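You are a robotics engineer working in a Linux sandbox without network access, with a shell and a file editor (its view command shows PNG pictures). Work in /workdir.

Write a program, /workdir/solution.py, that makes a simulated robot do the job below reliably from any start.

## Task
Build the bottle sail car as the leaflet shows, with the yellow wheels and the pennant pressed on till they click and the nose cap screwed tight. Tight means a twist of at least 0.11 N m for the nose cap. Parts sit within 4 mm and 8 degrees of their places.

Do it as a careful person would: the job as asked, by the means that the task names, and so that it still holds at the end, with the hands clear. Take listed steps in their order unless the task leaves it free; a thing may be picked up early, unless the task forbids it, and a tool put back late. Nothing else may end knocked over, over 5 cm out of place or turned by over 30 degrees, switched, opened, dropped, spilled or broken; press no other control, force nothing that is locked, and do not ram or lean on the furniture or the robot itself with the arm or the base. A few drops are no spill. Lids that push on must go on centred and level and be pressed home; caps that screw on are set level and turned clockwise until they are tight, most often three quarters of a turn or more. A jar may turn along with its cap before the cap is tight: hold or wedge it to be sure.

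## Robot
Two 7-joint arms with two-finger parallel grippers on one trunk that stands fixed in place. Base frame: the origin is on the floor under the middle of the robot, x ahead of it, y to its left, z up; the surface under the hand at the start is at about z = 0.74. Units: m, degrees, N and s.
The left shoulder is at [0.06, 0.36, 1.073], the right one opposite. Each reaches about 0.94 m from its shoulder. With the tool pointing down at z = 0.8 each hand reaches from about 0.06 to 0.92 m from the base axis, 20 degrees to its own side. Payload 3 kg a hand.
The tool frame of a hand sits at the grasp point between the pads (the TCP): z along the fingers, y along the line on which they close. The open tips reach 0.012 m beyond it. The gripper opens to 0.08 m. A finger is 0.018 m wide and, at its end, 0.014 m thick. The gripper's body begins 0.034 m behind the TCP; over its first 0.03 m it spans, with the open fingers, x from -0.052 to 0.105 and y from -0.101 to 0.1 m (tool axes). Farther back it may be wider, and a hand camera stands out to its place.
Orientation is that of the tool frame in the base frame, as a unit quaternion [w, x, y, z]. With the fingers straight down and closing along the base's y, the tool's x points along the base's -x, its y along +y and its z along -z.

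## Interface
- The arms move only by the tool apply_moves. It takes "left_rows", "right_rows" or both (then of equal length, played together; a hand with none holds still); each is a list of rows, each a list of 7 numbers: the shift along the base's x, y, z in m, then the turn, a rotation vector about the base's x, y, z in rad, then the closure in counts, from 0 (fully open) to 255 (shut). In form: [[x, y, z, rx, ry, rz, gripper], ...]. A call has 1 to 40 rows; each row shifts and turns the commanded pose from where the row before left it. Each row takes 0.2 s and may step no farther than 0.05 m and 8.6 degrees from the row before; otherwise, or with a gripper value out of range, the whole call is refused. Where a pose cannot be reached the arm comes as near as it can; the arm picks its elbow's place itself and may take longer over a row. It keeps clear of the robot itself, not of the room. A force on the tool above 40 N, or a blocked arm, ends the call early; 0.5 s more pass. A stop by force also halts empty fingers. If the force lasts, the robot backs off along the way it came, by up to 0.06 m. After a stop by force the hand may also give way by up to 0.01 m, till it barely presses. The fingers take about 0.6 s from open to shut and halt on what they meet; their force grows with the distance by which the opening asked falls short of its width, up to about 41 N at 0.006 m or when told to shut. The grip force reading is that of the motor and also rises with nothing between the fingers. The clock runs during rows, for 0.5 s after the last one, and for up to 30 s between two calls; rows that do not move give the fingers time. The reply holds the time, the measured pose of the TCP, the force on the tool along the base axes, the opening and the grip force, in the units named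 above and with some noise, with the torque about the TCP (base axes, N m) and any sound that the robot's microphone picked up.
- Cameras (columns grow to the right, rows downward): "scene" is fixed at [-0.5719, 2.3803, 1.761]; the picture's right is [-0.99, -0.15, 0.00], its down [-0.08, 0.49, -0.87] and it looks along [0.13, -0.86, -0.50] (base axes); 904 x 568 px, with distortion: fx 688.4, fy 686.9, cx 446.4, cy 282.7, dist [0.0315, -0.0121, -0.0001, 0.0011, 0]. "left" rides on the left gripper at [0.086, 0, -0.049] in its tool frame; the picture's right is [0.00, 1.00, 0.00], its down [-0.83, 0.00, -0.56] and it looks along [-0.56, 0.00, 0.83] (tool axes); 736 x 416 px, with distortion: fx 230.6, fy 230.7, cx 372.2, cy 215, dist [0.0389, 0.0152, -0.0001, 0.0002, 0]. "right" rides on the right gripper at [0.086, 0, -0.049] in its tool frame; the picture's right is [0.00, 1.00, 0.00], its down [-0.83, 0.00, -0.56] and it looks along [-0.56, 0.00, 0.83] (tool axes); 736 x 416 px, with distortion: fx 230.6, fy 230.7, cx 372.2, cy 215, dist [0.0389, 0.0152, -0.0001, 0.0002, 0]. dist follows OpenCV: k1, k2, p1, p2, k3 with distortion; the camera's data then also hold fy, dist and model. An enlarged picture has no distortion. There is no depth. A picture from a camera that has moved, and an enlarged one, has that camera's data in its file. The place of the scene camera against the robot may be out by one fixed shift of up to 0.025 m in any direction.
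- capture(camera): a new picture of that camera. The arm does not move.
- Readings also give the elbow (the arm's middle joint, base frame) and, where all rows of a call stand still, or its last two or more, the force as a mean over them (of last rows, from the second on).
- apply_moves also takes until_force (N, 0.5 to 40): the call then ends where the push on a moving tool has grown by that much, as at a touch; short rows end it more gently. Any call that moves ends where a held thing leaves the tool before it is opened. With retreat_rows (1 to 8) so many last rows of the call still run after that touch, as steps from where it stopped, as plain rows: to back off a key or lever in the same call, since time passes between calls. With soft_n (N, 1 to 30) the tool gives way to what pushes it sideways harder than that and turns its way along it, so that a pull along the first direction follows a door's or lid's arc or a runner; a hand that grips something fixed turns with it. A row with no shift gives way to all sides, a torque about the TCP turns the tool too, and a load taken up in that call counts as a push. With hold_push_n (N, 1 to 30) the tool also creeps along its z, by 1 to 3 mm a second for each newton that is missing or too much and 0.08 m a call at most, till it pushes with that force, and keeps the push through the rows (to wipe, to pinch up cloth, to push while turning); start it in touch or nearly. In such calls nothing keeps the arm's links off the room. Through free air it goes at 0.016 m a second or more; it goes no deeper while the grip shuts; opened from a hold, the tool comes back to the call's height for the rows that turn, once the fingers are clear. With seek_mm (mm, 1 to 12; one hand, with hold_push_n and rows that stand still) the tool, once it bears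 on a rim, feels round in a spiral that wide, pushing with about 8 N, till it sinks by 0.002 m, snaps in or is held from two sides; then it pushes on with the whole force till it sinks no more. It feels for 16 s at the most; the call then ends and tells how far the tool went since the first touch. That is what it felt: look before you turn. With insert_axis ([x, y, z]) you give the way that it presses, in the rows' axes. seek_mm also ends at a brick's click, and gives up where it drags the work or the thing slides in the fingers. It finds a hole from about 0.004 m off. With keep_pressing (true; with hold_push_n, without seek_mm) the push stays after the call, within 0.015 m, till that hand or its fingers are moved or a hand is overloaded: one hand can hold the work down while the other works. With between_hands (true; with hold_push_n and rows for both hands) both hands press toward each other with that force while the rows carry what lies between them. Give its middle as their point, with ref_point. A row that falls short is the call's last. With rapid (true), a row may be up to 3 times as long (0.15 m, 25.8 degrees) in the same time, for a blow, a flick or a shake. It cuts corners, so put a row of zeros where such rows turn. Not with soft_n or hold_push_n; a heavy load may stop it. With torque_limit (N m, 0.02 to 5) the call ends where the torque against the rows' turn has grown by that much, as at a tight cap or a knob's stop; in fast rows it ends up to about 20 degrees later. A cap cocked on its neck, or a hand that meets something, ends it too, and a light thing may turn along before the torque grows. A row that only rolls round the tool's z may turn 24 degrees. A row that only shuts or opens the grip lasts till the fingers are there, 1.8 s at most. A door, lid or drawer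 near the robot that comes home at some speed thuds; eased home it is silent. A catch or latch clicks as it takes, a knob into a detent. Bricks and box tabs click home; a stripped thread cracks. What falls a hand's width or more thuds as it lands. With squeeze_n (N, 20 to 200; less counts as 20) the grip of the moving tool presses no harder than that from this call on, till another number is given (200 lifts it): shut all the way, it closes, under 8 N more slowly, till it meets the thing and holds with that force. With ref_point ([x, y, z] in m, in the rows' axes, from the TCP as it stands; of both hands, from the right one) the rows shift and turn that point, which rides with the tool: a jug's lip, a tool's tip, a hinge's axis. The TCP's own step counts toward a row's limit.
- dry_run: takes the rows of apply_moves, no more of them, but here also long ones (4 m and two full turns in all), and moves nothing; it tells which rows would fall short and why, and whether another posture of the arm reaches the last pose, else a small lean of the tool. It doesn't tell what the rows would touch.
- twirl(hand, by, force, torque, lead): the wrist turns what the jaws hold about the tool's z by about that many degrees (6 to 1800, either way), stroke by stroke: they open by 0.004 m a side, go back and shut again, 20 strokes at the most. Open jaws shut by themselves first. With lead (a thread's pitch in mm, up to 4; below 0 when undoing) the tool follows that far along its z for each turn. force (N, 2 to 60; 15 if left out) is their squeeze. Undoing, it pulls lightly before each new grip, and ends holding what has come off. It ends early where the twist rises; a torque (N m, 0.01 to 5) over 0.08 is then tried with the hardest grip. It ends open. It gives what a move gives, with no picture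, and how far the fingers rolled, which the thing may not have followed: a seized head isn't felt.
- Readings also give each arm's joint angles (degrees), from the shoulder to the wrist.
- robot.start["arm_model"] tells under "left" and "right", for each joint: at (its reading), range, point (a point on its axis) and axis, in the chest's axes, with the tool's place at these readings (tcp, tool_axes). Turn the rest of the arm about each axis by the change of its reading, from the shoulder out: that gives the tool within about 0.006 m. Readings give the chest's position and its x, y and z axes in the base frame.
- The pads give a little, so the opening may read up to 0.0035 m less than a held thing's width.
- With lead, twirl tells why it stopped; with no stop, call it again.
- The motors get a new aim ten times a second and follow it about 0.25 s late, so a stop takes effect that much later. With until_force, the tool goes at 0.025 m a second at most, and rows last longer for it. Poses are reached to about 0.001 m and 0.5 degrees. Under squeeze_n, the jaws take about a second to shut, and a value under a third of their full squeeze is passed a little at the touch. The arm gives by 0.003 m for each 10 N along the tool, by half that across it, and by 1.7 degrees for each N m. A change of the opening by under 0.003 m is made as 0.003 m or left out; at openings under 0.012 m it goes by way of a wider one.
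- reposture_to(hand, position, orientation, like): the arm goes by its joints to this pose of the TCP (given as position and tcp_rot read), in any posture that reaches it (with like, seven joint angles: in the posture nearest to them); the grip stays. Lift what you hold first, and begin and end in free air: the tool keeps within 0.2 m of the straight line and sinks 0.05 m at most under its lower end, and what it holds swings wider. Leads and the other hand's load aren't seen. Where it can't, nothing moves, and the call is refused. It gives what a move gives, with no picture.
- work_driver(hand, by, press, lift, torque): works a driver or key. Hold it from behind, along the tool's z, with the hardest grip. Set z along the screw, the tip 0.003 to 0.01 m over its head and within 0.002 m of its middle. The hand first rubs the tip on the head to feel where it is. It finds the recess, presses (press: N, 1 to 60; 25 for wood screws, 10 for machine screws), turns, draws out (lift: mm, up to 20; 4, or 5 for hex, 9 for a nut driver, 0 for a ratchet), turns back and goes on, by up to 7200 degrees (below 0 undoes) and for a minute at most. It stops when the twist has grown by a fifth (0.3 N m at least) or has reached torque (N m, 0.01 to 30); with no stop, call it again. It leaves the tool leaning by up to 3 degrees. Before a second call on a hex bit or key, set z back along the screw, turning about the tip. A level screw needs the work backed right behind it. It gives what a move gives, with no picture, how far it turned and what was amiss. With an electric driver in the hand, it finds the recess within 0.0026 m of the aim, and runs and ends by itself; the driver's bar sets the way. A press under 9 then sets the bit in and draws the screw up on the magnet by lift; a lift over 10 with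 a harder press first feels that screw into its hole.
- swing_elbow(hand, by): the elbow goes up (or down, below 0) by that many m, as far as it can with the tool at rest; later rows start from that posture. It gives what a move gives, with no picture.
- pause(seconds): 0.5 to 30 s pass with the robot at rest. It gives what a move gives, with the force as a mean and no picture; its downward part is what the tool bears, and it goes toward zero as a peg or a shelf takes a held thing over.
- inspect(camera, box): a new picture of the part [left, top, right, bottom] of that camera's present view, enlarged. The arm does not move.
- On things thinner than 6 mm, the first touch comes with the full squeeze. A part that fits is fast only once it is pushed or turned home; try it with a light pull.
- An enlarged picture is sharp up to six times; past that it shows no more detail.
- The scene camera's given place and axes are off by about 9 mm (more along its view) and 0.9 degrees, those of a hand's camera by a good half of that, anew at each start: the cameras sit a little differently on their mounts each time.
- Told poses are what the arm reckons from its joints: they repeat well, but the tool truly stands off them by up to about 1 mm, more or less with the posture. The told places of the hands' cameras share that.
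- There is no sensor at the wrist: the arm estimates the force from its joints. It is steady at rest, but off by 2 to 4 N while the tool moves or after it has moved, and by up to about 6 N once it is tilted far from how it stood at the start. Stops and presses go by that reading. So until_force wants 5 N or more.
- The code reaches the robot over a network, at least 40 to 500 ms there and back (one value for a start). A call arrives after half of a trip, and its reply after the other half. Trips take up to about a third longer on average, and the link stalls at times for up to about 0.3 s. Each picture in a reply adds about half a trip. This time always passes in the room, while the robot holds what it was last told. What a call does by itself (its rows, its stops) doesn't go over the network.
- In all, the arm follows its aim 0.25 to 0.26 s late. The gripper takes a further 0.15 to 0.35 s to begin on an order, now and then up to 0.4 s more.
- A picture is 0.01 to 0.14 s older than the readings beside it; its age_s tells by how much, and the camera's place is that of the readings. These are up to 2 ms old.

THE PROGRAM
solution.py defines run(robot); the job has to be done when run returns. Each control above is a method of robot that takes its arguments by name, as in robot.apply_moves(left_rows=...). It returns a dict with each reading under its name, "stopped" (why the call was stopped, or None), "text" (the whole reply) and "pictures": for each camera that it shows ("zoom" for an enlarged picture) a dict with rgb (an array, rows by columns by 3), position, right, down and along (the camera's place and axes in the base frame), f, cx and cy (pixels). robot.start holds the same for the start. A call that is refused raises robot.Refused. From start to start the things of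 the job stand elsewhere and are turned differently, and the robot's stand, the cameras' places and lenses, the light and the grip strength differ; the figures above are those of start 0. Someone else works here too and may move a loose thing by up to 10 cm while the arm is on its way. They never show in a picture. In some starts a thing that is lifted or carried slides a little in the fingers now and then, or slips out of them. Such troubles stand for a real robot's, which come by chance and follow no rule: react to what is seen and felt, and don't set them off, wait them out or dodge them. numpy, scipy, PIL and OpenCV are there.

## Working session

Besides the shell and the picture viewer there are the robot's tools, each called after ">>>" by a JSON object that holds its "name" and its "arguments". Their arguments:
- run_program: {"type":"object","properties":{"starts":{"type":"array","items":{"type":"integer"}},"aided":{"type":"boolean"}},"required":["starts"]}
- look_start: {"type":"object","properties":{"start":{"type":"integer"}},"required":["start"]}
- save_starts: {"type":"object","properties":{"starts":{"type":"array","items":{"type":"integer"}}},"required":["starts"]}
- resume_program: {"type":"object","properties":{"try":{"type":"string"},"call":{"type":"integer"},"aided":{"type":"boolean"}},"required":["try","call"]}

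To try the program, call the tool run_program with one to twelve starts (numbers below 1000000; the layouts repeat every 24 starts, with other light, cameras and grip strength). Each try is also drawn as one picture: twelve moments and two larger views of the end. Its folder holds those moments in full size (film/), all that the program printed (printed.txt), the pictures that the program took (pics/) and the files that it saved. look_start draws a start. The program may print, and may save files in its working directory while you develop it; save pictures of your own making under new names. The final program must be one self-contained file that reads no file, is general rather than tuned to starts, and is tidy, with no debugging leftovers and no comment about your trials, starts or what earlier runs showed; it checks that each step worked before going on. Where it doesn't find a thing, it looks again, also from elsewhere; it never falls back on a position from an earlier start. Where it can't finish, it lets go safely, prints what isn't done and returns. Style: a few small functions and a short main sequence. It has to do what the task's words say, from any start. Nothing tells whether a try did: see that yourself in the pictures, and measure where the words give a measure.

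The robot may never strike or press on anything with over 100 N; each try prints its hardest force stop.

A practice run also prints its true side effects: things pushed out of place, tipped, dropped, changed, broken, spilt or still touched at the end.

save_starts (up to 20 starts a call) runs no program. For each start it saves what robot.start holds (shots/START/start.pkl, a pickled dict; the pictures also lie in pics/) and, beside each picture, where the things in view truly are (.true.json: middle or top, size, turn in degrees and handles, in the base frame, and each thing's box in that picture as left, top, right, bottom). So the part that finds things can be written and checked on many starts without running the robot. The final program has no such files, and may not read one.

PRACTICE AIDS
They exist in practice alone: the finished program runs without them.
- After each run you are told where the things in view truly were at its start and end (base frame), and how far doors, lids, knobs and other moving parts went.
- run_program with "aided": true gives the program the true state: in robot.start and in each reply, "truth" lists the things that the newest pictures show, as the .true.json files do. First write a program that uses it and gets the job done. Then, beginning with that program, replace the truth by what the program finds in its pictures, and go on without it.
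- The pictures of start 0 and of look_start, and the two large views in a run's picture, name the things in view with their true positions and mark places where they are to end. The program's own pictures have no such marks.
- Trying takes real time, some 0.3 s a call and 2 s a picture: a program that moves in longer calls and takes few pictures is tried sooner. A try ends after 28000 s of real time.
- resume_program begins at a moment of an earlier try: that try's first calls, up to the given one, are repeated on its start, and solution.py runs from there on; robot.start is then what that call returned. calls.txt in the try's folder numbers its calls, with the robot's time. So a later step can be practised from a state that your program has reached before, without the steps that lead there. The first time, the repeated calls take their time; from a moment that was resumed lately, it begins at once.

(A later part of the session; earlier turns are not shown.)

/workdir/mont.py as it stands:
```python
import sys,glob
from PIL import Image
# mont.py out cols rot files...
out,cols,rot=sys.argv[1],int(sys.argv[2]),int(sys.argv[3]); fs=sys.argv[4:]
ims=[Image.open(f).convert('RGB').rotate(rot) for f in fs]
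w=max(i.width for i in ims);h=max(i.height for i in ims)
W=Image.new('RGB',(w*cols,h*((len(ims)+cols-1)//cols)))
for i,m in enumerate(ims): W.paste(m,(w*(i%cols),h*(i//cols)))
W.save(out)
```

```bash
cd /workdir; cat src/h_handling.py src/i_assembly.py
```

```text
# ---------------------------------------------------------------- handling

def grasp(plan, thing):
    """Shuts the jaws on a thing. Tells False if a close look shows that the plan has to be made anew."""
    hand, expected, opening = plan.hand, thing.pose, min(80, plan.width + plan.opening)
    if not hand.other.gripping:
        park(hand.other)
    hand.set_jaws(opening)
    travel(hand, plan.start @ shift(z=-45))
    measure([hand] + [hand.other] * (thing is hand.other.held), family(thing))
    if max(misfit(thing, expected) / (4, 4)) > 1:
        return False
    tool = spun_like(thing.kind, thing.pose, expected) @ inv(expected) @ plan.start
    thin = thing.carrier is None and np.ptp(thing.corners[:, 2]) < 6  # then the fingertips have to touch the floor
    hand.go(tool @ shift(z=-20))
    hand.go(shift(z=-3 * thin) @ tool, 4, until_force=8)
    if gap_between(hand.pose, tool)[0] > 3.5 or not hand.pinch(thing.kind, plan.width):
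        hand.set_jaws(opening)
        hand.go(tool @ shift(z=-45), 10)
        hand.shunned.append(tool)
        thing.vague = True
        raise Trouble(f"the jaws did not get round the {thing.kind.name}")
    return True


def way_off(cell, thing):
    """The shift that takes a thing clear of where it lies, or of the seat that it is stuck in."""
    if not isinstance(thing.carrier, Thing):
        return 42 * Z * (thing.carrier is None)
    seat = cell.next_seat
    return (seat.stroke + 12 - standing(cell, thing, seat)[0]) * way_out(cell, seat)


def take(plan, thing):
    """Takes a thing up, or from the other hand. Tells False if the plan has to be made anew."""
    hand, carrier = plan.hand, thing.carrier
    if carrier is hand:
        return True
    if not grasp(plan, thing):
        return False
    lifted = shift(*way_off(hand.cell, thing)) @ hand.pose
    thing.ride(hand)
    thing.vague = False
    if carrier is hand.other:
        let_go(carrier, 7)
        make_way(carrier)
    elif hand.go(lifted, 8):
        raise Trouble(f"the {thing.kind.name} did not come up")
    expected = thing.pose
    measure([hand], [thing])
    return max(misfit(thing, expected) / (5, 6)) < 1


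def let_go(hand, opening=12):
    """Opens the jaws wider than what they last gripped, and draws the hand back."""
    if hand.held:
        hand.held.ride(None)
    hand.way_back = None
    hand.set_jaws(min(80, max(hand.width, hand.span) + opening))
    hand.go(hand.pose @ shift(z=-45), 10)


def put(plan, thing):
    """Sets a held thing down."""
    hand = plan.hand
    travel(hand, shift(z=30) @ tool_for(thing, plan.goal, plan.end))
    measure([hand], [thing])
    tool = tool_for(thing, plan.goal, hand.pose)
    tips = moved(tool, hand_skin(round(hand.width + 12)))
    tool[2, 3] += max(0, 3 - (tips[:, 2] - hand.cell.floor(tips)).min())
    hand.follow(line(hand.pose, shift(z=5) @ tool, 5) + line(shift(z=5) @ tool, shift(z=-0.5) @ tool, 2), until_force=7)
    let_go(hand)
    measure([hand], [thing])


def lower(hand):
    """Lowers the held thing, however it lies in the hand, till it touches the table, and lets go of it."""
    cell, thing = hand.cell, hand.held
    spots = [] if thing is cell.car else stops_for(cell, thing, thing.kind.stops, near=thing.middle[:2])[:6]
    for _, spot in spots:
        above = shift(*(moved(spot, thing.kind.middle) - thing.middle)[:2]) @ hand.pose
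        if legs := route(hand, above):
            travel(hand, above, legs)
            break
    hand.go(shift(z=TABLE - moved(hand.pose, hand_skin(80))[:, 2].min()) @ hand.pose, 4, until_force=6)
    let_go(hand)
    thing.pose, thing.vague = settled(cell, thing, thing.pose), True


def nudge(cell, thing):
    """Pushes a thing that can't be gripped where it lies towards more room."""
    plan = plan_nudge(cell, thing)
    if not plan.hand:
        thing.vague = True
        raise NoRoom(f"the {thing.kind.name} can't be reached")
    hand = plan.hand
    park(hand.other)
    hand.set_jaws(0)
    travel(hand, shift(z=45) @ plan.start)
    hand.shunned.append(plan.start)
    if not hand.go(plan.start, 4, until_force=7):
        hand.go(plan.end, 4, until_force=7)
    hand.go(shift(*10 * unit(place_of(plan.start) - place_of(plan.end)) + 50 * Z) @ hand.pose, 10)
    hand.set_jaws(80)
    cell.lose(thing)
    survey(cell)


def starts_for(cell, thing):
    """The reaches from which a thing can be taken where it is, with less room round the fingers if need be."""
    busy = next((Stance(hand.pose, hand.posture, hand.width + 7) for hand in cell.hands if hand.held), None)
    for opening in (OPENING, NARROW):
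        reaches = [Reach(hand, thing, thing.pose, opening, way=way_off(cell, thing), beside=busy)
                   for hand in cell.free_hands]
        if thing.carrier in cell.hands:
            return [Holding(thing.carrier)] + reaches
        if feasible(reaches):
            return reaches
    return []


def next_move(cell, thing, starts, ends):
    """The next move that brings a thing nearer to one of the ends: its name and its plan."""
    if (plan := plan_grip(starts, ends)).hand:
        return "straight", plan
    if not feasible(ends):
        raise NoRoom(f"there is no room to place the {thing.kind.name}")
    firsts = starts[:1] if thing.carrier in cell.hands else starts
    spare = all(hand.held in (None, thing) for hand in cell.hands)
    if (plan := plan_regrip(cell, thing, firsts, ends)).hand:
        return "set down", plan
    if spare and (plan := plan_meeting(cell, thing, firsts, ends)).hand:
        return "hold up", plan
    stops = handy_stops(cell, thing, ends)
    if (plan := plan_grip(starts, stops)).hand:
        return "set down", plan
    if spare and (plan := plan_meeting(cell, thing, firsts, stops)).hand:
        return "hold up", plan
    if (plan := plan_rest(cell, thing, firsts)).hand or thing.carrier or thing is cell.car:
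        return "set down", plan
    return "lower", plan_grip(starts, starts)


def prepare(cell, thing, wanted):
    """Moves a thing on till one grip brings it straight to one of the wanted reaches. Returns the plan for that."""
    for _ in range(9):
        if thing.vague and thing.carrier is None:
            study(cell, thing)
        starts, ends = starts_for(cell, thing), [end for end in wanted() if end.hand.held in (None, thing)]
        name, plan = next_move(cell, thing, starts, ends) if starts else (None, Plan(np.inf))
        if name == "straight":
            return plan
        if not plan.hand:
            if thing.carrier or len(cell.free_hands) < 2:
                break
            nudge(cell, thing)
        elif take(plan, thing):
            if name == "hold up":
                travel(plan.hand, tool_for(thing, plan.goal, plan.end))
                measure([plan.hand], [thing])
            elif name == "lower":
                lower(plan.hand)
            else:
                put(plan, thing)
    if thing.carrier in cell.hands:
        lower(thing.carrier)
    raise Trouble(f"no grip on the {thing.kind.name} serves")


def fetch(cell, thing, wanted):
    """Gets a thing into a hand with a grip that suits one of the wanted reaches."""
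    for _ in range(5):
        plan = prepare(cell, thing, wanted)
        if take(plan, thing):
            return plan
    raise Trouble(f"the {thing.kind.name} keeps shifting")


def move(cell, thing, poses):
    """Sets a thing down in the handiest of some poses."""
    put(fetch(cell, thing, lambda: [Reach(hand, thing, pose) for hand in cell.hands for pose in poses]), thing)


def make_room(cell, names, yaw):
    """Chooses where the car is to stand for some steps and clears that place.

    Returns the car's pose there, and the room that is taken up.
    """
    pose, area, in_way = plan_work_place(cell, [SEATS[name] for name in names], yaw)
    for thing in in_way:
        near = (thing.middle[:2] + (MIDDLE[0], np.copysign(450, thing.middle[1] - pose[1, 3]))) / 2
        up = max(thing.kind.stops, key=lambda up: unit(up) @ thing.pose[2, :3])
        move(cell, thing, [spot for _, spot in stops_for(cell, thing, [up], near=near, keep_out=area)[:8]])
    return pose, area


def station(cell, names, yaw):
    """Has the car stand where there is room for some steps."""
    pose, _ = make_room(cell, names, yaw)
    if max(gap_between(swung(cell.car.pose, Z, Z), pose) / (25, 4)) > 1 or cell.car.pose[2, 2] < 0.9:
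        move(cell, cell.car, [settled(cell, cell.car, pose)])


def hold(hand, thing, like, partner=None, motion=np.eye(4)):
    """Takes hold of a part of the car, with a tool pose like one that is given in the chassis' frame.

    There has to be room for a motion of the car, and after it for the end of the other hand's plan.
    """
    beside = partner and Stance(inv(motion) @ partner.end, partner.hand.arm.solve(partner.end)[0][0], partner.width)
    for _ in range(3):
        reach = Reach(hand, thing, thing.pose, OPENING, hand.cell.car.pose @ like, 0 * Z, [motion], beside=beside)
        plan = plan_grip([reach], [reach])
        if plan.hand and grasp(plan, thing):
            return
    raise NoRoom(f"the {thing.kind.name} can't be held")


# ---------------------------------------------------------------- assembling

TIGHT = 0.2  # a twist, in N m, that is safely above that of a tight cap


def mouth_of(cell, seat):
    """Where a part first meets its seat."""
    return place_of(cell.seat_pose(seat)) + (seat.stroke + seat.kind.corners[:, 2].min()) * way_out(cell, seat)


def loose_parts(cell, kind):
    """The loose parts of a kind, the handiest first."""
    parts = [thing for thing in cell.all(kind) if thing not in cell.built.values()]
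    if not parts:
        raise Trouble(f"no {kind.name} is in sight")
    return sorted(parts, key=lambda part: (part.carrier is None, np.linalg.norm(part.middle - cell.car.middle)))


def seat_reaches(cell, part, seat, car_pose, spins=(0,)):
    """The ways in which the hands can bring a part to its seat when the car stands in a given pose."""
    motion = car_pose @ inv(cell.car.pose)
    pose, way = motion @ cell.seat_pose(seat), motion[:3, :3] @ way_out(cell, seat) * (seat.stroke + 15)
    if not seat.side:
        return [Reach(hand, part, pose @ turn(z=spin), 10, None, way, (), car_pose, cost=2 * bool(spin))
                for hand in cell.hands for spin in spins]
    hand, holding = getattr(cell, seat.side), car_pose @ seat.hold
    beside = hand.other if hand.other.held is cell.car else Stance(holding, hand.other.arm.solve(holding)[0][0], 60)
    return [Reach(hand, part, pose, 10, car_pose @ seat.tool, way, swings(seat, pose), car_pose, beside)]


def fetch_for(cell, seat, car_pose, spins=(0,)):
    part = loose_parts(cell, seat.kind)[0]
    return part, fetch(cell, part, lambda: seat_reaches(cell, part, seat, car_pose, spins))


def tool_at(plan, part, seat, out):
    """The tool's pose that has the part so far out of its seat."""
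    cell = plan.hand.cell
    return shift(*out * way_out(cell, seat)) @ tool_for(part, cell.seat_pose(seat), plan.end)


def sight(hand, part, seat):
    """Measures a part and what it goes onto. The other hand's camera helps, unless the bottle is in its way."""
    cell, base = hand.cell, hand.cell.built[seat.base]
    points = np.vstack([part.corners, mouth_of(cell, seat) + 35 * np.r_[np.eye(3), -np.eye(3)]])
    riders = [] if base is cell.car else cell.group(base)[1:]
    measure([hand] + [hand.other] * (part.kind is not CAP), [part] + family(base) + riders, points)


def stand_by(plan):
    """Brings a held part near its seat, ahead of the other hand."""
    travel(plan.hand, shift(*30 * plan.goal[:3, 2] + 20 * Z) @ plan.end)


def line_up(plan, part, seat):
    """Brings a held part to just before its seat. A seat near the table is come to from a little above."""
    hand, cell = plan.hand, plan.hand.cell
    travel(hand, shift(z=12 * bool(seat.side)) @ tool_at(plan, part, seat, seat.stroke + 15))
    if seat.hold is None:
        take_vantage(hand.other, mouth_of(cell, seat) + 7 * Z, 280, avoid=[hand.eye], elevations=(5, 20, 35),
                     targets=[part, cell.built[seat.base]])
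    sight(hand, part, seat)
    home, near, far = (tool_at(plan, part, seat, out) for out in (0, seat.stroke + 4, seat.stroke + 15))
    if min(Room(hand, hand.width, hand.other).at(tool, hand.posture) for tool in (home, near)) < -4:
        raise Trouble(f"the {part.kind.name} has slid too far in the fingers")
    hand.way_back = far
    hand.go(near, 4, 2)
    sight(hand, part, seat)


def slide_in(plan, part, seat, short=0.0):
    """Slides a lined-up part in, up to short of home. If it meets the rim, it is tried again a little aside."""
    hand, cell = plan.hand, plan.hand.cell
    across = swung(np.eye(4), Z, way_out(cell, seat))[:3, :2]
    for aside in ((0, 0), (0, 0), (1, 0), (-1, 0), (0, 1), (0, -1)):
        before, inside = (shift(*across @ aside) @ tool_at(plan, part, seat, seat.stroke + out) for out in (2.5, -7))
        hand.follow([before] + line(before, inside, 1.2), until_force=6)
        for attempt in range(4):
            sight(hand, part, seat)
            out, off = standing(cell, part, seat)
            if attempt and out < short + 2.2 and off < 3:
                return
            if attempt == 3 or out > seat.stroke - 2.2 or off > 2.5:
                break
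            hand.go(tool_at(plan, part, seat, short - 0.5), 4, until_force=7 + 1.5 * attempt)
        hand.go(tool_at(plan, part, seat, seat.stroke + 4), 4, 2)
        sight(hand, part, seat)
    hand.shunned.append(plan.end)
    raise Trouble(f"the {part.kind.name} does not go in")


def leave(hand, part, name):
    """Lets go of a part in its seat."""
    cell, seat = hand.cell, SEATS[name]
    part.ride(cell.built[seat.base])
    part.offset, cell.built[name] = seat.pose, part
    if part in cell.lost:
        cell.note(part)
    let_go(hand, 10)


def push(plan, part, seat, limit):
    """Pushes a lined-up part on, bit by bit, till it clicks or the force is at the limit. Tells the arms' give."""
    hand, cell = plan.hand, plan.hand.cell
    way, idle, clicks = way_out(cell, seat), hand.force, cell.clicks
    start, pushed = standing(cell, part, seat)[0], 0
    while cell.clicks == clicks and (hand.force - idle) @ way < limit and pushed < start + 3 + 1.3 * limit:
        step = 3 if limit > 20 and (hand.force - idle) @ way < 10 else 1.5
        pushed += step
        hand.follow([shift(*-step * way) @ hand.pose] * 3)
    return pushed - start + standing(cell, part, seat)[0]


def press_on(plan, part, name):
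    """Presses a lined-up part on till it clicks, and lets go of it. Each further go at a part may press harder."""
    hand, cell, seat = plan.hand, plan.hand.cell, SEATS[name]
    clicks = cell.clicks
    try:
        give = push(plan, part, seat, min(25 + 3 * len(part.shunned), 34))
        hand.follow([shift(*give * way_out(cell, seat)) @ hand.pose] * 3)
    finally:  # a part that has clicked is on, even if a grip slipped at that moment
        if cell.clicks > clicks:
            leave(hand, part, name)
    if cell.clicks == clicks:
        raise Trouble(f"the {name} did not click")


def lay_ready(cell, axle, seat, car_pose, area):
    """Sees to it that an axle lies where the left hand alone can take it straight to its seat."""
    ends, side = seat_reaches(cell, axle, seat, car_pose), car_pose[1, 3] + 120
    if axle.middle[1] < side or not plan_grip(starts_for(cell, axle), ends).hand:
        spots = (spot for _, spot in stops_for(cell, axle, AXLE.stops[:1], near=(600, side + 250), keep_out=area)
                 if spot[1, 3] > side + 30 and plan_grip([Reach(cell.left, axle, spot)], ends).hand)
        move(cell, axle, list(itertools.islice(spots, 6)))


def fit_axles(cell, name):
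    """The right hand holds the chassis just above the table while the left one slides the axles in."""
    car, (place, area) = cell.car, make_room(cell, AXLES + WHEELS, 180)
    raised, names = shift(z=15) @ place, [name for name in AXLES if name not in cell.built]

    def wanted():
        return [Reach(cell.right, car, raised, like=raised @ BY_POSTS, motions=[place @ TIPPED @ inv(raised)])]

    holding = inv(raised) @ prepare(cell, car, wanted).end
    for axle, name in zip(loose_parts(cell, AXLE), names):
        if not axle.carrier and not car.carrier:
            lay_ready(cell, axle, SEATS[name]._replace(hold=holding), raised, area)
    carry = fetch(cell, car, wanted)
    travel(cell.right, raised @ inv(car.offset))
    for name in names:
        axle, plan = fetch_for(cell, SEATS[name], car.pose)
        line_up(plan, axle, SEATS[name])
        slide_in(plan, axle, SEATS[name])
        leave(cell.left, axle, name)
    park(cell.left)
    put(carry._replace(goal=settled(cell, car, place)), car)


def levelled(car):
    """The car's pose when it is tipped up level about its red wheels and clear of the table."""
    pose = swung(car.pose, Z, Z, moved(car.pose, (0, -30.5, -21)))
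    return shift(z=TABLE + 24 - pose[2, 3]) @ pose


def fit_wheel(cell, name):
    """The left hand holds an axle level by its red wheel while the right one presses a yellow wheel on."""
    car, seat, holder = cell.car, SEATS[name], cell.left
    station(cell, WHEELS, 180)
    wheel, plan = fetch_for(cell, seat, levelled(car))
    stand_by(plan)
    hold(holder, cell.built[seat.base], seat.hold, plan, levelled(car) @ inv(car.pose))
    car.ride(holder)
    holder.go(levelled(car) @ inv(car.offset), 3, 2)
    measure([holder], family(cell.built[seat.base]))
    line_up(plan, wheel, seat)
    plan.hand.follow([tool_at(plan, wheel, seat, seat.stroke + 2)] * 3)
    press_on(plan, wheel, name)
    park(plan.hand)
    holder.go(shift(z=TABLE + 21 - cell.seat_pose(seat)[2, 3]) @ holder.pose)
    let_go(holder)


def screw_tight(hand, cap, seat):
    """Turns the cap clockwise till the last five strokes have on average ended tight. Tells whether they did.

    The twist of a stroke is what the two hands feel go when the jaws open.
    """
    holder, axis, start, twists = hand.other, hand.cell.seat_pose(seat), hand.pose, []
    out = max(0, standing(hand.cell, cap, seat)[0] - 0.5)
    while True:
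        stop = hand.follow([axis @ shift(z=-0.6) @ turn(z=-angle) @ inv(axis) @ hand.pose
                            for angle in range(0, STROKE + 1, 5)], torque_limit=0.4)
        strain = hand.torque - holder.torque
        hand.set_jaws(40)
        twists.append(0.4 if "torque" in (stop or "") else (strain - hand.torque + holder.torque) @ axis[:3, 2] / 2)
        hand.go(shift(*-min(0.3 * len(twists), out) * axis[:3, 2]) @ start, 20, 7)
        tight = sum(twists[-5:]) / 5 > TIGHT
        if tight or len(twists) == 32:
            return tight
        if not hand.pinch(CAP, 32):
            hand.cell.lose(cap)
            raise Trouble("the cap has come off")


def start_cap(cell, cap, seat):
    """Gets the cap onto the neck and into the left hand, ready for a stroke, and the bottle into the right one."""
    hand, bottle = cell.left, cell.built["bottle"]
    if cap.carrier is bottle:
        hold(cell.right, bottle, seat.hold)
        hold(hand, cap, inv(cell.car.pose) @ swings(seat, cell.seat_pose(seat))[0] @ cell.car.pose @ seat.tool)
        return
    _, plan = fetch_for(cell, seat, cell.car.pose)
    stand_by(plan)
    hold(cell.right, bottle, seat.hold, plan)
    plan = plan._replace(end=swings(seat, cell.seat_pose(seat))[0] @ plan.end)
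    line_up(plan, cap, seat)
    slide_in(plan, cap, seat, 5.5)
    push(plan, cap, seat, 4)
    sight(hand, cap, seat)
    cap.ride(bottle)


def fit_cap(cell, name):
    """The right hand holds the bottle while the left one screws the cap on."""
    seat, hand, cap = SEATS[name], cell.left, loose_parts(cell, CAP)[0]
    station(cell, [name], -90)
    start_cap(cell, cap, seat)
    tight = screw_tight(hand, cap, seat)
    cap.offset = shift(z=1) @ seat.pose
    measure([hand], family(cap))
    if standing(cell, cap, seat)[0] > 2.8:
        hand.pinch(CAP, 32)
        cap.ride(hand)
        hand.way_back = shift(*25 * way_out(cell, seat)) @ hand.pose
        raise Trouble("the cap does not screw down")
    if not tight:
        print("The cap is screwed down, but it may not be tight.")
    leave(hand, cap, name)
    let_go(cell.right)


def fit_from_above(cell, name):
    """Lowers a part into its seat while the other hand's camera watches.

    A part for the mast that can't be brought pointing aft is set on it pointing elsewhere, and taken anew from there.
    """
    seat, short = SEATS[name], 3 * (name == "pennant")
    if name == "bottle" or shyness(stand_of(cell.car), cell.shunned):
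        station(cell, ["cap"], -90)
    part, plan = fetch_for(cell, seat, cell.car.pose, range(0, 360, 30) if seat.base == "mast" else (0,))
    if gap_between(plan.goal, cell.seat_pose(seat))[1] > 15 and not part.kind.spins:
        loosely = seat._replace(pose=inv(cell.built["mast"].pose) @ plan.goal)
        line_up(plan, part, loosely)
        slide_in(plan, part, loosely, short)
        part.ride(cell.built["mast"])
        let_go(plan.hand, 10)
        part, plan = fetch_for(cell, seat, cell.car.pose)
    line_up(plan, part, seat)
    slide_in(plan, part, seat, short)
    if short:
        press_on(plan, part, name)
    else:
        leave(plan.hand, part, name)


def set_right(cell, name):
    """Takes hold of a part that has shifted or turned in its seat, and moves it back."""
    part, seat = cell.built[name], SEATS[name]
    plan = plan_grip(*([Reach(hand, part, pose, 10, way=0 * Z) for hand in cell.hands]
                       for pose in (part.pose, cell.seat_pose(seat))))
    if not plan.hand:
        raise Trouble(f"the {name} can't be set right")
    if grasp(plan, part):
        hand, lift = plan.hand, shift(z=1.5 * (name == "sail"))  # off its collar, or the mast would turn along
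        goal = spun_like(part.kind, cell.seat_pose(seat), part.pose) @ inv(part.pose) @ hand.pose
        hand.follow([lift @ pose for pose in [hand.pose] * 2 + line(hand.pose, goal, 2, 3)] + [goal] * 3)
        part.offset = seat.pose
        let_go(hand, 10)


def check_over(cell):
    """Looks the built car over from two sides, and sets right what is askew."""
    for _ in range(6):
        survey(cell)
        parts = cell.group(cell.car)
        for hand in cell.hands:
            take_vantage(hand, cell.car.middle + 60 * Z, 330, avoid=[hand.other.eye], targets=parts)
        measure(cell.hands, parts, np.vstack([part.corners for part in parts]))
        askew = [name for name in ("bottle", "fin", "pennant", "sail")
                 if name in cell.built and max(misfit(cell.built[name], cell.seat_pose(SEATS[name])) / (3, 4)) > 1]
        if not askew:
            return
        set_right(cell, askew[0])
    raise Trouble(f"the {askew[0]} stays askew")
```

```bash
cd /workdir; cat runs/035_start214/printed.txt | head -60; cat lg.sh; cat trec.py; ls runs/035_start214 | head -30; cat dev.py
```

```text
something slipped out of the right hand; backing off
the chassis is not where it was; backing off
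the pennant can't be made out; backing off
the pennant can't be made out; backing off
the pennant can't be made out; backing off
the pennant can't be made out; backing off
the chassis can't be made out; backing off
the chassis is not where it was; backing off
the chassis can't be made out; backing off
the chassis can't be made out; backing off
the chassis can't be made out; backing off
out of sight: chassis; backing off
Not done: pennant, the last check
# lg.sh rundir t0 t1
awk -v t=$2 -v u=${3:-99999} '$1>t && $1<u' runs/$1/log.txt | grep -v -E "back_off|let_go|survey|make_room|station|plan_work|fetch|slide_in|until_force.: 8|squeeze_n| (grasp|line_up|hold|put) TROUBLE" | sed -E 's/plan\((left|right) c=[0-9.]+ w=([0-9.]+) at (\[[^]]*\]) (z\[[^]]*\]).*\) /plan(\1 w\2 \3 \4) /; s/ \([0-9.]+s\)//; s/ +/ /g; s/ M \[[^]]*\]//' | cut -c1-170
# trec.py run [n...] : replays recognise calls, prints old and new
import sys,re
from replay import *
run=sys.argv[1]; old={int(m[1]):m[2] for m in re.finditer(r'recognise#(\d+) (.*)',open(f'runs/{run}/log.txt').read())}
class H:
    def __init__(s,v,play): s.v=v; s.play=play
    def sees(s,p): return s.v is not None
    def view(s,*a): return s.v
ims=[]
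for n in (list(map(int,sys.argv[2:])) or sorted(old)):
    d=pickle.load(open(f'runs/{run}/rec{n:03d}.pkl','rb'))
    V=[View(picture(run,v),inv(v['told'])@v['camera'],v['gains'],[(Solid(c),p) for c,p in v['blockers']]) for v in d['views']]
    cell=Cell.__new__(Cell); cell.things=[Thing(kind_of(k),p) for k,p in d['things']]; cell.built={}; cell.parts=[]; cell.table,cell.table_half=d['table']
    own=d.get('own',1); cell.hands=[H(V[own] if len(V)>own else None,d['play'])]
    V[:own]=sorted(V[:own],key=lambda v:-evidence(cell,v,KINDS[d["cand"][0]].colour,4).clip(0).sum())
    t=time.time(); r=recognise(cell,[Thing(KINDS[k],np.eye(4)) for k in d['cand']],d['place'],V[:own],cell.hands[0])
    print(n,'old',re.sub(r'array|\s+',' ',old[n].split('->')[1])[:95],'\n    new',r and (r.kind.name,r.middle.round().tolist(),r.pose[2,:3].round(2).tolist(),r.pose[:3,2].round(1).tolist(),'vague'*bool(r.vague)),'%.1fs'%(time.time()-t),flush=True)
    if r: print('    STAT',run[-3:],n,r.kind.name,r.middle.round().tolist(),*['%.2f/%.2f'%(m.hits(r.kind.colour).mean(),m.hits().mean()) for m in (Match(v,r,1,[b for t in cell.things+[r]+holder_of(cell,r) for b in t.bodies()]) for v in V) if len(m.offsets)],'vague'*bool(r.vague))
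    ims+=[draw(v,[r] if r else [],cell.things) for v in (V+V)[:2]]
if len(sys.argv)>2: out(ims)
calls.txt
film
film.png
fit001.jpg
fit005.jpg
fit005.pkl
fit006.jpg
fit006.pkl
fit007.jpg
fit007.pkl
fit008.jpg
fit008.pkl
fit009.jpg
fit009.pkl
fit010.jpg
fit010.pkl
fit011.jpg
fit011.pkl
fit012.jpg
fit012.pkl
fit013.jpg
fit021.jpg
fit022.jpg
fit023.jpg
fit024.jpg
fit030.jpg
fit031.jpg
fit031.pkl
fit032.jpg
fit032.pkl


# ======== dev only
import pickle, base64, time, os
np.set_printoptions(precision=1, suppress=True, linewidth=200)
_N=[0]; _CELL=[None]; _LOG=[None]
def log(*a):
    if _LOG[0] is None: _LOG[0]=open('log.txt' if 'Fake' not in globals() else '/tmp/log.txt','w')
    print('%6.1f'%(_CELL[0].reply['t'] if _CELL[0] else 0),*a,file=_LOG[0],flush=True)
def six(T): return step_between(np.eye(4),T)
def draw(view,things,scene):
    im=(np.clip(view.rgb,0,1)**0.85*255).astype(np.uint8).copy()
    bodies=[b for t in {*scene,*things} for b in t.bodies()]
    for t in things:
        m=Match(view,t,1.0,bodies)
        for p,o,s in zip(view.pixels(moved(t.pose,m.points)),m.offsets,m.strengths):
            ok=abs(o)<max(1.2,0.6*m.scale)
            cv2.circle(im,tuple((p*16).round().astype(int)),16,(0,255,0) if ok and s>0.2 else (255,255,0) if ok else (255,0,0),-1,cv2.LINE_AA,4)
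    return im[::-1,::-1]
_fit=fit
def fit(doubts,views,scene,reach,*a,**k):
    before=[t.pose for t in doubts]; t0=time.process_time()
    if _CELL[0] is not None and not getattr(fit,'quiet',False) and 'Fake' not in globals():
        T=list({*scene,*doubts}); ix=lambda c: T.index(c) if c in T else None
        loose=a[0] if a else ()
        pickle.dump(dict(things=[(t.kind.name,t.pose,ix(t.carrier)) for t in T],doubts=[(ix(t),d) for t,d in doubts.items()],reach=reach,play=tuple(a[1]),wider=a[2] if len(a)>2 else None,
            views=[dict(told=v.told,camera=v.camera,f=v.f,centre=v.centre,loose=v in loose,gains=getattr(v,'gains',np.ones(3)),blockers=[(s.corners,p) for s,p in v.blockers]) for v in views]),open(f'fit{_N[0]+1:03d}.pkl','wb'))
    r=_fit(doubts,views,scene,reach,*a,**k)
    if _CELL[0] is not None and not getattr(fit,'quiet',False):
        _N[0]+=1; dt=time.process_time()-t0
        log(f'  fit#{_N[0]} ({dt:.1f}s)',*[f'{t.kind.name} {s.sum()/max(len(s),1):.2f}/{len(s)} d={step_between(b,t.pose)}' for t,b,s in zip(doubts,before,r[1])])
        cv2.imwrite(f'fit{_N[0]:03d}.jpg',np.hstack([draw(v,list(doubts),scene) for v in views[-2:]])[...,::-1])
    return r
_V=[]
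def vdict(v): return dict(told=v.told,camera=v.mounted,f=v.f,centre=v.centre,gains=v.gains,blockers=[(s.corners,p) for s,p in v.blockers])
_vi=View.__init__
def _v(self,picture,mount=np.eye(4),gains=np.ones(3),blockers=()): _vi(self,picture,mount,gains,blockers); self.gains=gains; _V.append(self); del _V[:-4]
View.__init__=_v
_POST=open('postures.txt' if 'Fake' not in globals() and not os.path.exists('src') else '/dev/null','w')
_call=Cell.call; _init=Cell.__init__
def _i(self,robot): _init(self,robot); _CELL[0]=self; self.n=0; self.ready=False; resume(self)
class Cap(Exception): pass
TIME_CAP=3000
def _c(self,control,**a):
    if self.reply['t']>TIME_CAP and 'Fake' not in globals(): raise Cap()
    if control=='swing_elbow': log('swing from',getattr(self,a['hand']).posture,place_of(getattr(self,a['hand']).pose))
    try: _call(self,control,**a)
    except Trouble: log('SLIP/REFUSED',self.reply['text'][-200:].replace('\n',' | ')); raise
    r=self.reply
    if 'Fake' not in globals():
        for h in self.hands:
            if h.side+'_rows' in a: print(h.side,r['t'],*h.posture,*h.pose[:3].ravel().round(4),*h.force,*h.torque,*h.other.force,*h.other.torque,file=_POST,flush=True)
    extra={k:v for k,v in r.items() if k not in ('stops so far','text','pictures','t','stopped','truth') and not k.startswith(('left','right','chest'))}
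    opts={k:v for k,v in a.items() if not k.endswith('_rows')}
    if control=='swing_elbow': log('SWING',a,getattr(self,a['hand']).posture,'sag %.0f'%getattr(self,a['hand']).sag(getattr(self,a['hand']).posture,getattr(self,a['hand']).pose),place_of(getattr(self,a['hand']).pose),r['text'][:100].replace('\n',' | '))
    if 'click' in r.get('text','') or 'crack' in r.get('text','') or 'thud' in r.get('text',''): log('TEXT',r['text'][-300:].replace('\n',' | '))
    if r['stopped'] or extra or opts:
        for h in self.hands:
            if h.side+'_rows' in a: log('    ',h.side[0],len(a[h.side+'_rows']),opts,place_of(h.pose),'w%.1f'%h.width,'F',h.force,'M',r[h.side+'_torque'],r['stopped'] or '',extra or '')
_ask=Cell.ask
def _a(self,control,**a):
    r=_ask(self,control,**a)
    if control=='dry_run' and 'short' in r['text']: log('   DRY',len(list(a.values())[0]),r['text'][:170])
    return r
Cell.ask=_a; Cell.__init__=_i; Cell.call=_c
KINDS={k.name:k for k in list(globals().values()) if isinstance(k,Kind)}; KINDS.update({k.holder.name:k.holder for k in KINDS.values() if k.holder})
def show(a):
    if isinstance(a,Thing): return a.kind.name
    if isinstance(a,Hand): return a.side
    if isinstance(a,Plan): return 'plan(inf)' if a.hand is None else f'plan({a.hand.side} c={a.cost:.2f} w={a.width} at {place_of(a.start).round()} z{a.start[:3,2]} x{a.start[:3,0]} -> {place_of(a.end).round()} z{a.end[:3,2]} x{a.end[:3,0]})'
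    if isinstance(a,np.ndarray) and a.shape==(4,4): return f'pose{place_of(a).round()} h{heading(a[:3,0]):.0f}'
    if isinstance(a,(str,int,float,bool)): return str(a)
    if isinstance(a,(list,tuple)) and not isinstance(a,Seat): return '['+' '.join(map(show,a))+']'
    return ''
def traced(name):
    f=globals()[name]
    def g(*a,**k):
        log(name,*[show(x) for x in a]); t=time.process_time()
        try: r=f(*a,**k)
        except Trouble as e: log(name,'TROUBLE',e); raise
        if name.startswith(('plan_')): log('  ->',show(r),'(%.1fs)'%(time.process_time()-t))
        return r
    globals()[name]=g
for _n in 'set_right check_over nudge study plan_meeting plan_rest plan_nudge lower set_aside station make_room line_up slide_in press_on empty_hands set_down grasp put let_go fetch hold plan_regrip plan_work_place insert press screw_on calibrate survey recover look_round'.split():
    if _n in globals(): traced(_n)
def quiet(name):
    f=globals()[name]
    def g(*a,**k):
        fit.quiet=True; t=time.process_time(); real=name=='recognise' and 'Fake' not in globals() and _CELL[0]
        if real:
            _N[0]+=1; rec=dict(things=[(t.kind.name,t.pose) for t in a[0].things],cand=[t.kind.name for t in a[1]],place=a[2],table=(a[0].table,a[0].table_half),play=np.max([h.play for h in a[0].hands],axis=0),own=len(a[3])); _V[:]=a[3]
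        try: r=f(*a,**k)
        finally: fit.quiet=False
        if real:
            pickle.dump(dict(rec,views=[vdict(v) for v in _V]),open(f'rec{_N[0]:03d}.pkl','wb'))
            if _CELL[0].reply['t']>330 or not r or r.vague: cv2.imwrite(f'fit{_N[0]:03d}.jpg',np.hstack([draw(v,[r] if r else [],a[0].things) for v in _V[:2]])[...,::-1])
        if name=='recognise' and _CELL[0]: log('  recognise#%d'%_N[0],a[1][0].kind.colour,a[2].round(),'->',r and (r.kind.name,r.middle.round().tolist(),r.pose[2,:3].round(2).tolist(),round(heading(r.pose[:3,0])),'vague'*bool(r.vague)),'%.1fs'%(time.process_time()-t))
        elif name!='recognise' and not r: log('  GONE',a[1].kind.name)
        return r
    globals()[name]=g
quiet('recognise'); quiet('still_there')
_lodges=lodges
def lodges(cell,part):
    r=_lodges(cell,part)
    if r: log('  LODGED',part.kind.name,standing(cell,part,cell.next_seat))
    return r
def state(h,tag=''): log(tag,h.side,place_of(h.pose),'w%.1f'%h.width,'F',h.force,'M',h.cell.reply[h.side+'_torque'])
def save(cell,name):
    idx=lambda c: None if c is None else c.side if isinstance(c,Hand) else cell.things.index(c)
    d=dict(things=[(t.kind.name,t.offset,idx(t.carrier),{k:v for k,v in t.__dict__.items() if k not in ('kind','offset','carrier')}) for t in cell.things],reply={k:v for k,v in cell.reply.items() if k not in('pictures','text','arm_model','truth')},hands=[(h.closure,h.mount,h.gains) for h in cell.hands],built={k:idx(v) for k,v in cell.built.items() if v in cell.things},table=(cell.table,cell.table_half))
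    pickle.dump(d,open(f'/tmp/fs/{cell.robot.n}_{name}.pkl' if 'Fake' in globals() else f'state_{name}.pkl','wb'))
    log('SAVED',name,'t=%.2f'%cell.reply['t'])
def resume(cell):
    if 'STATE' in globals():
        p=np.array(cell.robot.start['pictures']['left']['position']); q,cell.tag,b=min(STATE,key=lambda s:np.abs(p-s[0]).sum()); restore(cell,b); cell.ready=True; log('RESUMED',cell.tag)
def restore(cell,blob):
    d=pickle.loads(base64.b64decode(blob))
    cell.things=[Thing(KINDS[n] if n in KINDS else holder_kind(KINDS[n.replace(' holder','')]),o) for n,o,c,e in d['things']]
    for t,(n,o,c,e) in zip(cell.things,d['things']):
        t.carrier=None if c is None else getattr(cell,c) if isinstance(c,str) else cell.things[c]; t.__dict__.update(e)
    for h,(c,m,g) in zip(cell.hands,d['hands']): h.closure,h.mount,h.gains=c,m,g; h.gripping=c==255
    cell.lost=[]; cell.parts=[t for t in cell.things if t.kind in KIT]
    for h in cell.hands: h.play=TRUED
    for t in cell.things: t.vague=getattr(t,'vague',False)
    if 'built' in d: cell.built={k:cell.things[v] for k,v in d['built'].items()}; cell.table,cell.table_half=d['table']
def peek(cell,pose):
    if 'Fake' in globals(): return
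    _N[0]+=1; vs=[h.view(place_of(pose),35) for h in cell.hands]; log('  peek#%d'%_N[0])
    cv2.imwrite(f'fit{_N[0]:03d}.jpg',np.hstack([draw(v,[],[]) for v in vs])[...,::-1])

import builtins
def print(*a,**k):
    builtins.print(*a,**k)
    if 'file' not in k and a and str(a[0]).endswith('backing off'): log('TROUBLE',str(a[0])[:-13])
_gb=get_bearings
def get_bearings(cell,*a):
    if not cell.ready: _gb(cell,*a)
_fill=fill
def fill(cell,name):
    if name not in cell.built and not cell.lost and not os.environ.get('NOSAVE'): save(cell,name.replace(' ','_'))
    _fill(cell,name)
_sight=sight
def sight(hand,part,seat): _sight(hand,part,seat); log('stands',*standing(hand.cell,part,seat))
_push=push
def push(plan,part,seat,limit):
    idle=plan.hand.force; r=_push(plan,part,seat,limit); log('pushed: give',r,'F',plan.hand.force-idle,plan.hand.other.force,standing(plan.hand.cell,part,seat)); return r
_st=screw_tight
def screw_tight(*a):
    r=_st(*a); log('screw_tight ->',r); return r
_co=check_over
def check_over(cell):
    _co(cell)
    for name in cell.built: name in SEATS and log('FINAL',name,misfit(cell.built[name],cell.seat_pose(SEATS[name])))

def _resting(self, up, yaw, place):
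    pose = turn(z=yaw) @ swung(np.eye(4), up, Z)
    return shift(*(place - np.r_[moved(pose, self.middle)[:2], moved(pose, self.corners)[:, 2].min()])) @ pose
Kind.resting=_resting

_run=run
def run(robot):
    try: _run(robot)
    except Cap: print('DEV CAP; not done:',[n for n in SEATS if n not in _CELL[0].built])
```

```bash
cd /workdir; ./lg.sh 035_start214 1040 1420 | cut -c1-150 | head -120; python mont.py /tmp/m.png 1 0 runs/035_start214/fit149.jpg runs/035_start214/fit150.jpg 2>&1 | tail -2
```

```text
1043.8 fit#111 mast 1.00/18 d=[ 0.3 -0.6 0.7 -0. 0.1 0.1]
1043.8 line_up plan(right w7.6 [ 710. -419. 907.] z[ 0. -0. -1.]) mast 
1051.1 SLIP/REFUSED 0731] | chest axes: [[1.0, -0.0001, 0.0001], [0.0001, 1.0, 0.0], [-0.0001, 0.0, 1.0]] | heard: thud | stopped in row 30 (right han
1051.1 TROUBLE something slipped out of the right hand
1051.1 recover 
1058.6 fit#112 mast 0.01/129 d=[-0. -0. 0.1 -1.1 -0.4 0. ]
1058.6 fit#113 mast 0.01/131 d=[-0.6 0.5 -0.1 0.5 -0.2 -0. ]
1058.6 recognise#114 red [776. 721. 780.] -> None 0.5s
1058.6 recognise#115 red [709. 698. 780.] -> None 2.8s
1058.6 recognise#116 red [694. 734. 780.] -> None 0.4s
1058.6 recognise#117 red [716. 731. 780.] -> None 3.7s
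1058.6 recognise#118 red [ 689. -123. 780.] -> ('mast', [744.0, -93.0, 748.0], [-1.0, -0.0, -0.02], -167, '') 2.2s
1058.6 grasp plan(right w7.6 [748. -93. 756.] z[-0.2 -0. -1. ]) mast
1079.8 fit#119 mast 0.93/142 d=[ 0.1 0.4 -2.4 0. -0.4 0.4]
1085.7 fit#120 mast 0.97/115 d=[-0. -0.6 1.6 -0.4 0.6 -0.1]
1085.7 line_up plan(right w7.6 [748. -93. 756.] z[-0.2 -0. -1. ]) mast 
1105.7 fit#121 mast 0.88/136 d=[-0.5 -0.9 -0.2 -0.4 -0.2 0.5] chassis 0.38/88 d=[-3.3 3.4 0.6 -0.3 0.1 -1. ]
1105.7 stands 39.33807803851518 5.815087161971467
1108.3 fit#122 mast 0.88/130 d=[-0.2 -0.1 -0.4 0.1 0.1 -0.2] chassis 0.33/86 d=[-2.7 -0.3 -0.4 -0.3 -0.6 -2. ]
1108.3 stands 30.403317453379373 5.207358739566252
1112.0 r 9 {'until_force': 6} [676.6 -53. 881.5] w6.8 F [-0.7 -1.9 1.5] 
1112.0 fit#123 mast 0.89/127 d=[-0.1 -0.7 0.1 -0.1 0.1 0.2] chassis 0.35/88 d=[-4.2 -0.5 -0.3 0.1 -0.3 -1.5]
1112.0 stands 18.923004813211914 4.914905039415983
1114.8 fit#124 mast 0.89/133 d=[ 0.2 0.2 0.2 -0.1 -0.1 -0.5] chassis 0.33/86 d=[-3.1 -1.7 1.5 -0.2 -0.1 -2.1]
1114.8 stands 28.842672737383538 5.751638681587741
1118.5 r 9 {'until_force': 6} [666.1 -54.8 883.6] w6.8 F [-0.2 -0.8 2. ] 
1118.5 fit#125 mast 0.89/125 d=[-0.2 0.3 0. 0.1 0.2 -0.2] chassis 0.31/297 d=[-3.9 0.1 0.2 -0.6 0.2 -1.8]
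1118.5 TROUBLE the chassis is not where it was
1118.5 recover 
1122.3 set_aside right
1122.3 fit#126 mast 0.87/129 d=[ 0.3 0.2 0.1 0.3 0. -0.1]
1122.3 plan_rest mast [] 
1122.3 -> plan(right w8 [682. -54. 903.] z[-0.5 0.9 -0.2])
1122.3 put plan(right w8 [682. -54. 903.] z[-0.5 0.9 -0.2]) mast
1138.8 fit#127 mast 0.97/125 d=[ 0.1 -0.7 -1.8 -0.6 0.1 -0. ]
1141.3 r 8 {'until_force': 7} [783.7 -77.7 756. ] w6.8 F [ 0.4 -2.6 0.9] 
1144.1 fit#128 mast 0.95/155 d=[-0.4 -0.3 -0.5 0.2 -0.1 -0. ]
1144.1 SAVED mast t=1144.10
1150.4 GONE chassis
1150.4 recognise#129 teal [647. 58. 780.] -> None 10.3s
1150.4 recognise#130 teal [650. -18. 780.] -> None 11.3s
1150.4 recognise#131 teal [640. 49. 780.] -> None 11.4s
1150.4 recognise#132 teal [658. 112. 780.] -> ('chassis', [672.0, 44.0, 777.0], [0.0, -0.0, 1.0], -98, 'vague') 7.9s
1150.4 grasp plan(right w7.6 [ 748. -139. 756.] z[ 0.1 0.1 -1. ]) mast
1201.2 fit#133 mast 0.92/156 d=[-0.3 -1.1 2.1 1. -0.6 0. ]
1207.4 fit#134 mast 0.95/138 d=[ 0.5 0.2 1.6 1.7 -0.4 -0.3]
1207.4 line_up plan(right w7.6 [ 748. -139. 756.] z[ 0.1 0.1 -1. ]) mast 
1220.8 fit#135 mast 0.87/242 d=[-3. 7.2 -1.1 2.7 1.1 0.1] chassis 0.86/320 d=[-1. 0.4 0.1 -0.2 -0. -0.1]
1220.8 stands 40.00562769744142 7.201694444457271
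1223.3 fit#136 mast 0.85/255 d=[ 0.4 0.2 -0.1 0. 0.1 -0.4] chassis 0.86/348 d=[-0.3 0.3 -0.3 -0. 0.7 -0.1]
1223.3 stands 30.241322159166174 0.4727285732688449
1227.0 r 9 {'until_force': 6} [670.7 -12. 955.3] w6.8 F [-1.5 -1.6 3.9] 
1227.0 fit#137 mast 0.90/248 d=[-0.1 -0.2 1.1 0.1 -0. 0.4] chassis 0.82/360 d=[ 0.4 0.2 -0.2 0.2 -0.4 0.1]
1227.0 stands 19.97391849588439 0.13427536104502502
1230.0 r 6 {'until_force': 7.0} [669.7 -11.8 936. ] w6.8 F [-0.8 -2.5 7. ] 
1230.0 fit#138 mast 0.91/239 d=[-0.1 -0.5 -0.1 -0. -0.1 0.8] chassis 0.81/370 d=[ 0.2 -0.1 -0.1 0.3 -0.1 0.1]
1230.0 stands 0.8396145338326324 0.10735279241439799
1233.8 SAVED sail t=1233.80
1244.6 grasp plan(right w13 [ 746. -276. 830.] z[ 0. 0. -1.]) sail
1252.6 fit#139 sail 0.78/196 d=[ 1. -0.7 -1.7 0.2 0. -0. ]
1259.3 fit#140 sail 0.70/139 d=[ 8.4 22.9 -1.5 10.7 -3.9 -1.5]
1259.3 line_up plan(right w12 [ 746. -277. 870.] z[ 0. 0. -1.]) sail 
1272.8 fit#141 sail 0.86/315 d=[ -1.6 -10.5 4.9 -2.2 0.4 -2.1] mast 0.98/56 d=[-0.6 -0.4 -1.1 0.1 0.1 -0.1] chassis 0.71/143 d=[-0.4 -0.4 -0.7 0.3 0.3
1272.8 stands 131.22066729188032 10.616140491174964
1276.7 fit#142 sail 0.88/314 d=[ 0.1 0.2 -0.7 0. -0. -0.1] mast 0.97/63 d=[-0. 0.1 -0.6 0. 0.1 -0.1] chassis 0.72/58 d=[ 0.2 -0. -0.5 0.1 -0.1 -0.1]
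1276.7 stands 112.39665858186844 1.2511078430396518
1281.1 r 9 {'until_force': 6} [ 667.1 -5.5 1018.6] w13.0 F [ 1.1 -1.6 0.2] 
1281.1 fit#143 sail 0.89/329 d=[ 0. 0.3 -0.3 -0.1 0. 0. ] mast 0.88/58 d=[-0. 0. 0.5 0.1 0.1 0. ] chassis 0.78/58 d=[ 0.1 -0.1 0.2 -0.1 0.1 0. ]
1281.1 stands 100.10370349003134 0.26967786963370216
1290.5 r 26 {'until_force': 7.0} [667.1 -5.5 919.4] w13.0 F [-0.8 -1.6 1.9] stopped in row 26 (right hand): the force on the tool changed by as much a
1290.5 fit#144 sail 0.87/301 d=[ 0.1 -0.4 0.1 -0.1 0.1 -0.2] mast 0.55/53 d=[ 0.6 -0.2 0.6 0. -0.1 -0. ] chassis 0.86/187 d=[ 0.5 -0.2 -0.1 -0. -0.2 -
1290.5 stands 0.5046498734787109 0.49994654062567045
1295.2 SAVED pennant t=1295.20
1305.2 GONE pennant
1320.8 recognise#145 purple [ 760. -181. 780.] -> None 0.8s
1320.8 recognise#146 purple [ 785. -188. 780.] -> None 0.8s
1331.7 fit#147 pennant 0.00/92 d=[ 0.2 0.1 0.4 0.3 0.9 -10.4]
1331.7 fit#148 pennant 0.00/82 d=[ -1.8 0.4 -1.6 0.6 0.1 -15.1]
1331.7 recognise#149 purple [ 782. -155. 780.] -> ('pennant', [818.0, -225.0, 745.0], [-0.19, 0.98, -0.0], 38, 'vague') 8.0s
1331.7 study pennant
1352.3 recognise#150 purple [ 804. -226. 748.] -> None 0.8s
1352.3 study TROUBLE the pennant can't be made out
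1352.3 TROUBLE the pennant can't be made out
1352.3 recover 
1377.4 recognise#151 purple [ 767. -184. 780.] -> None 0.8s
1387.4 fit#152 pennant 0.00/100 d=[-0.2 -0. 0.5 0.4 -0.6 0.6]
1387.4 fit#153 pennant 0.00/90 d=[-1.3 0.3 1. 0.3 -0.9 -7.5]
1387.4 recognise#154 purple [ 785. -156. 780.] -> ('pennant', [819.0, -225.0, 745.0], [-0.2, 0.98, -0.01], 38, 'vague') 7.7s
1387.4 study pennant
1408.0 recognise#155 purple [ 804. -227. 748.] -> None 0.8s
1408.0 study TROUBLE the pennant can't be made out
1408.0 TROUBLE the pennant can't be made out
1408.0 recover 
```

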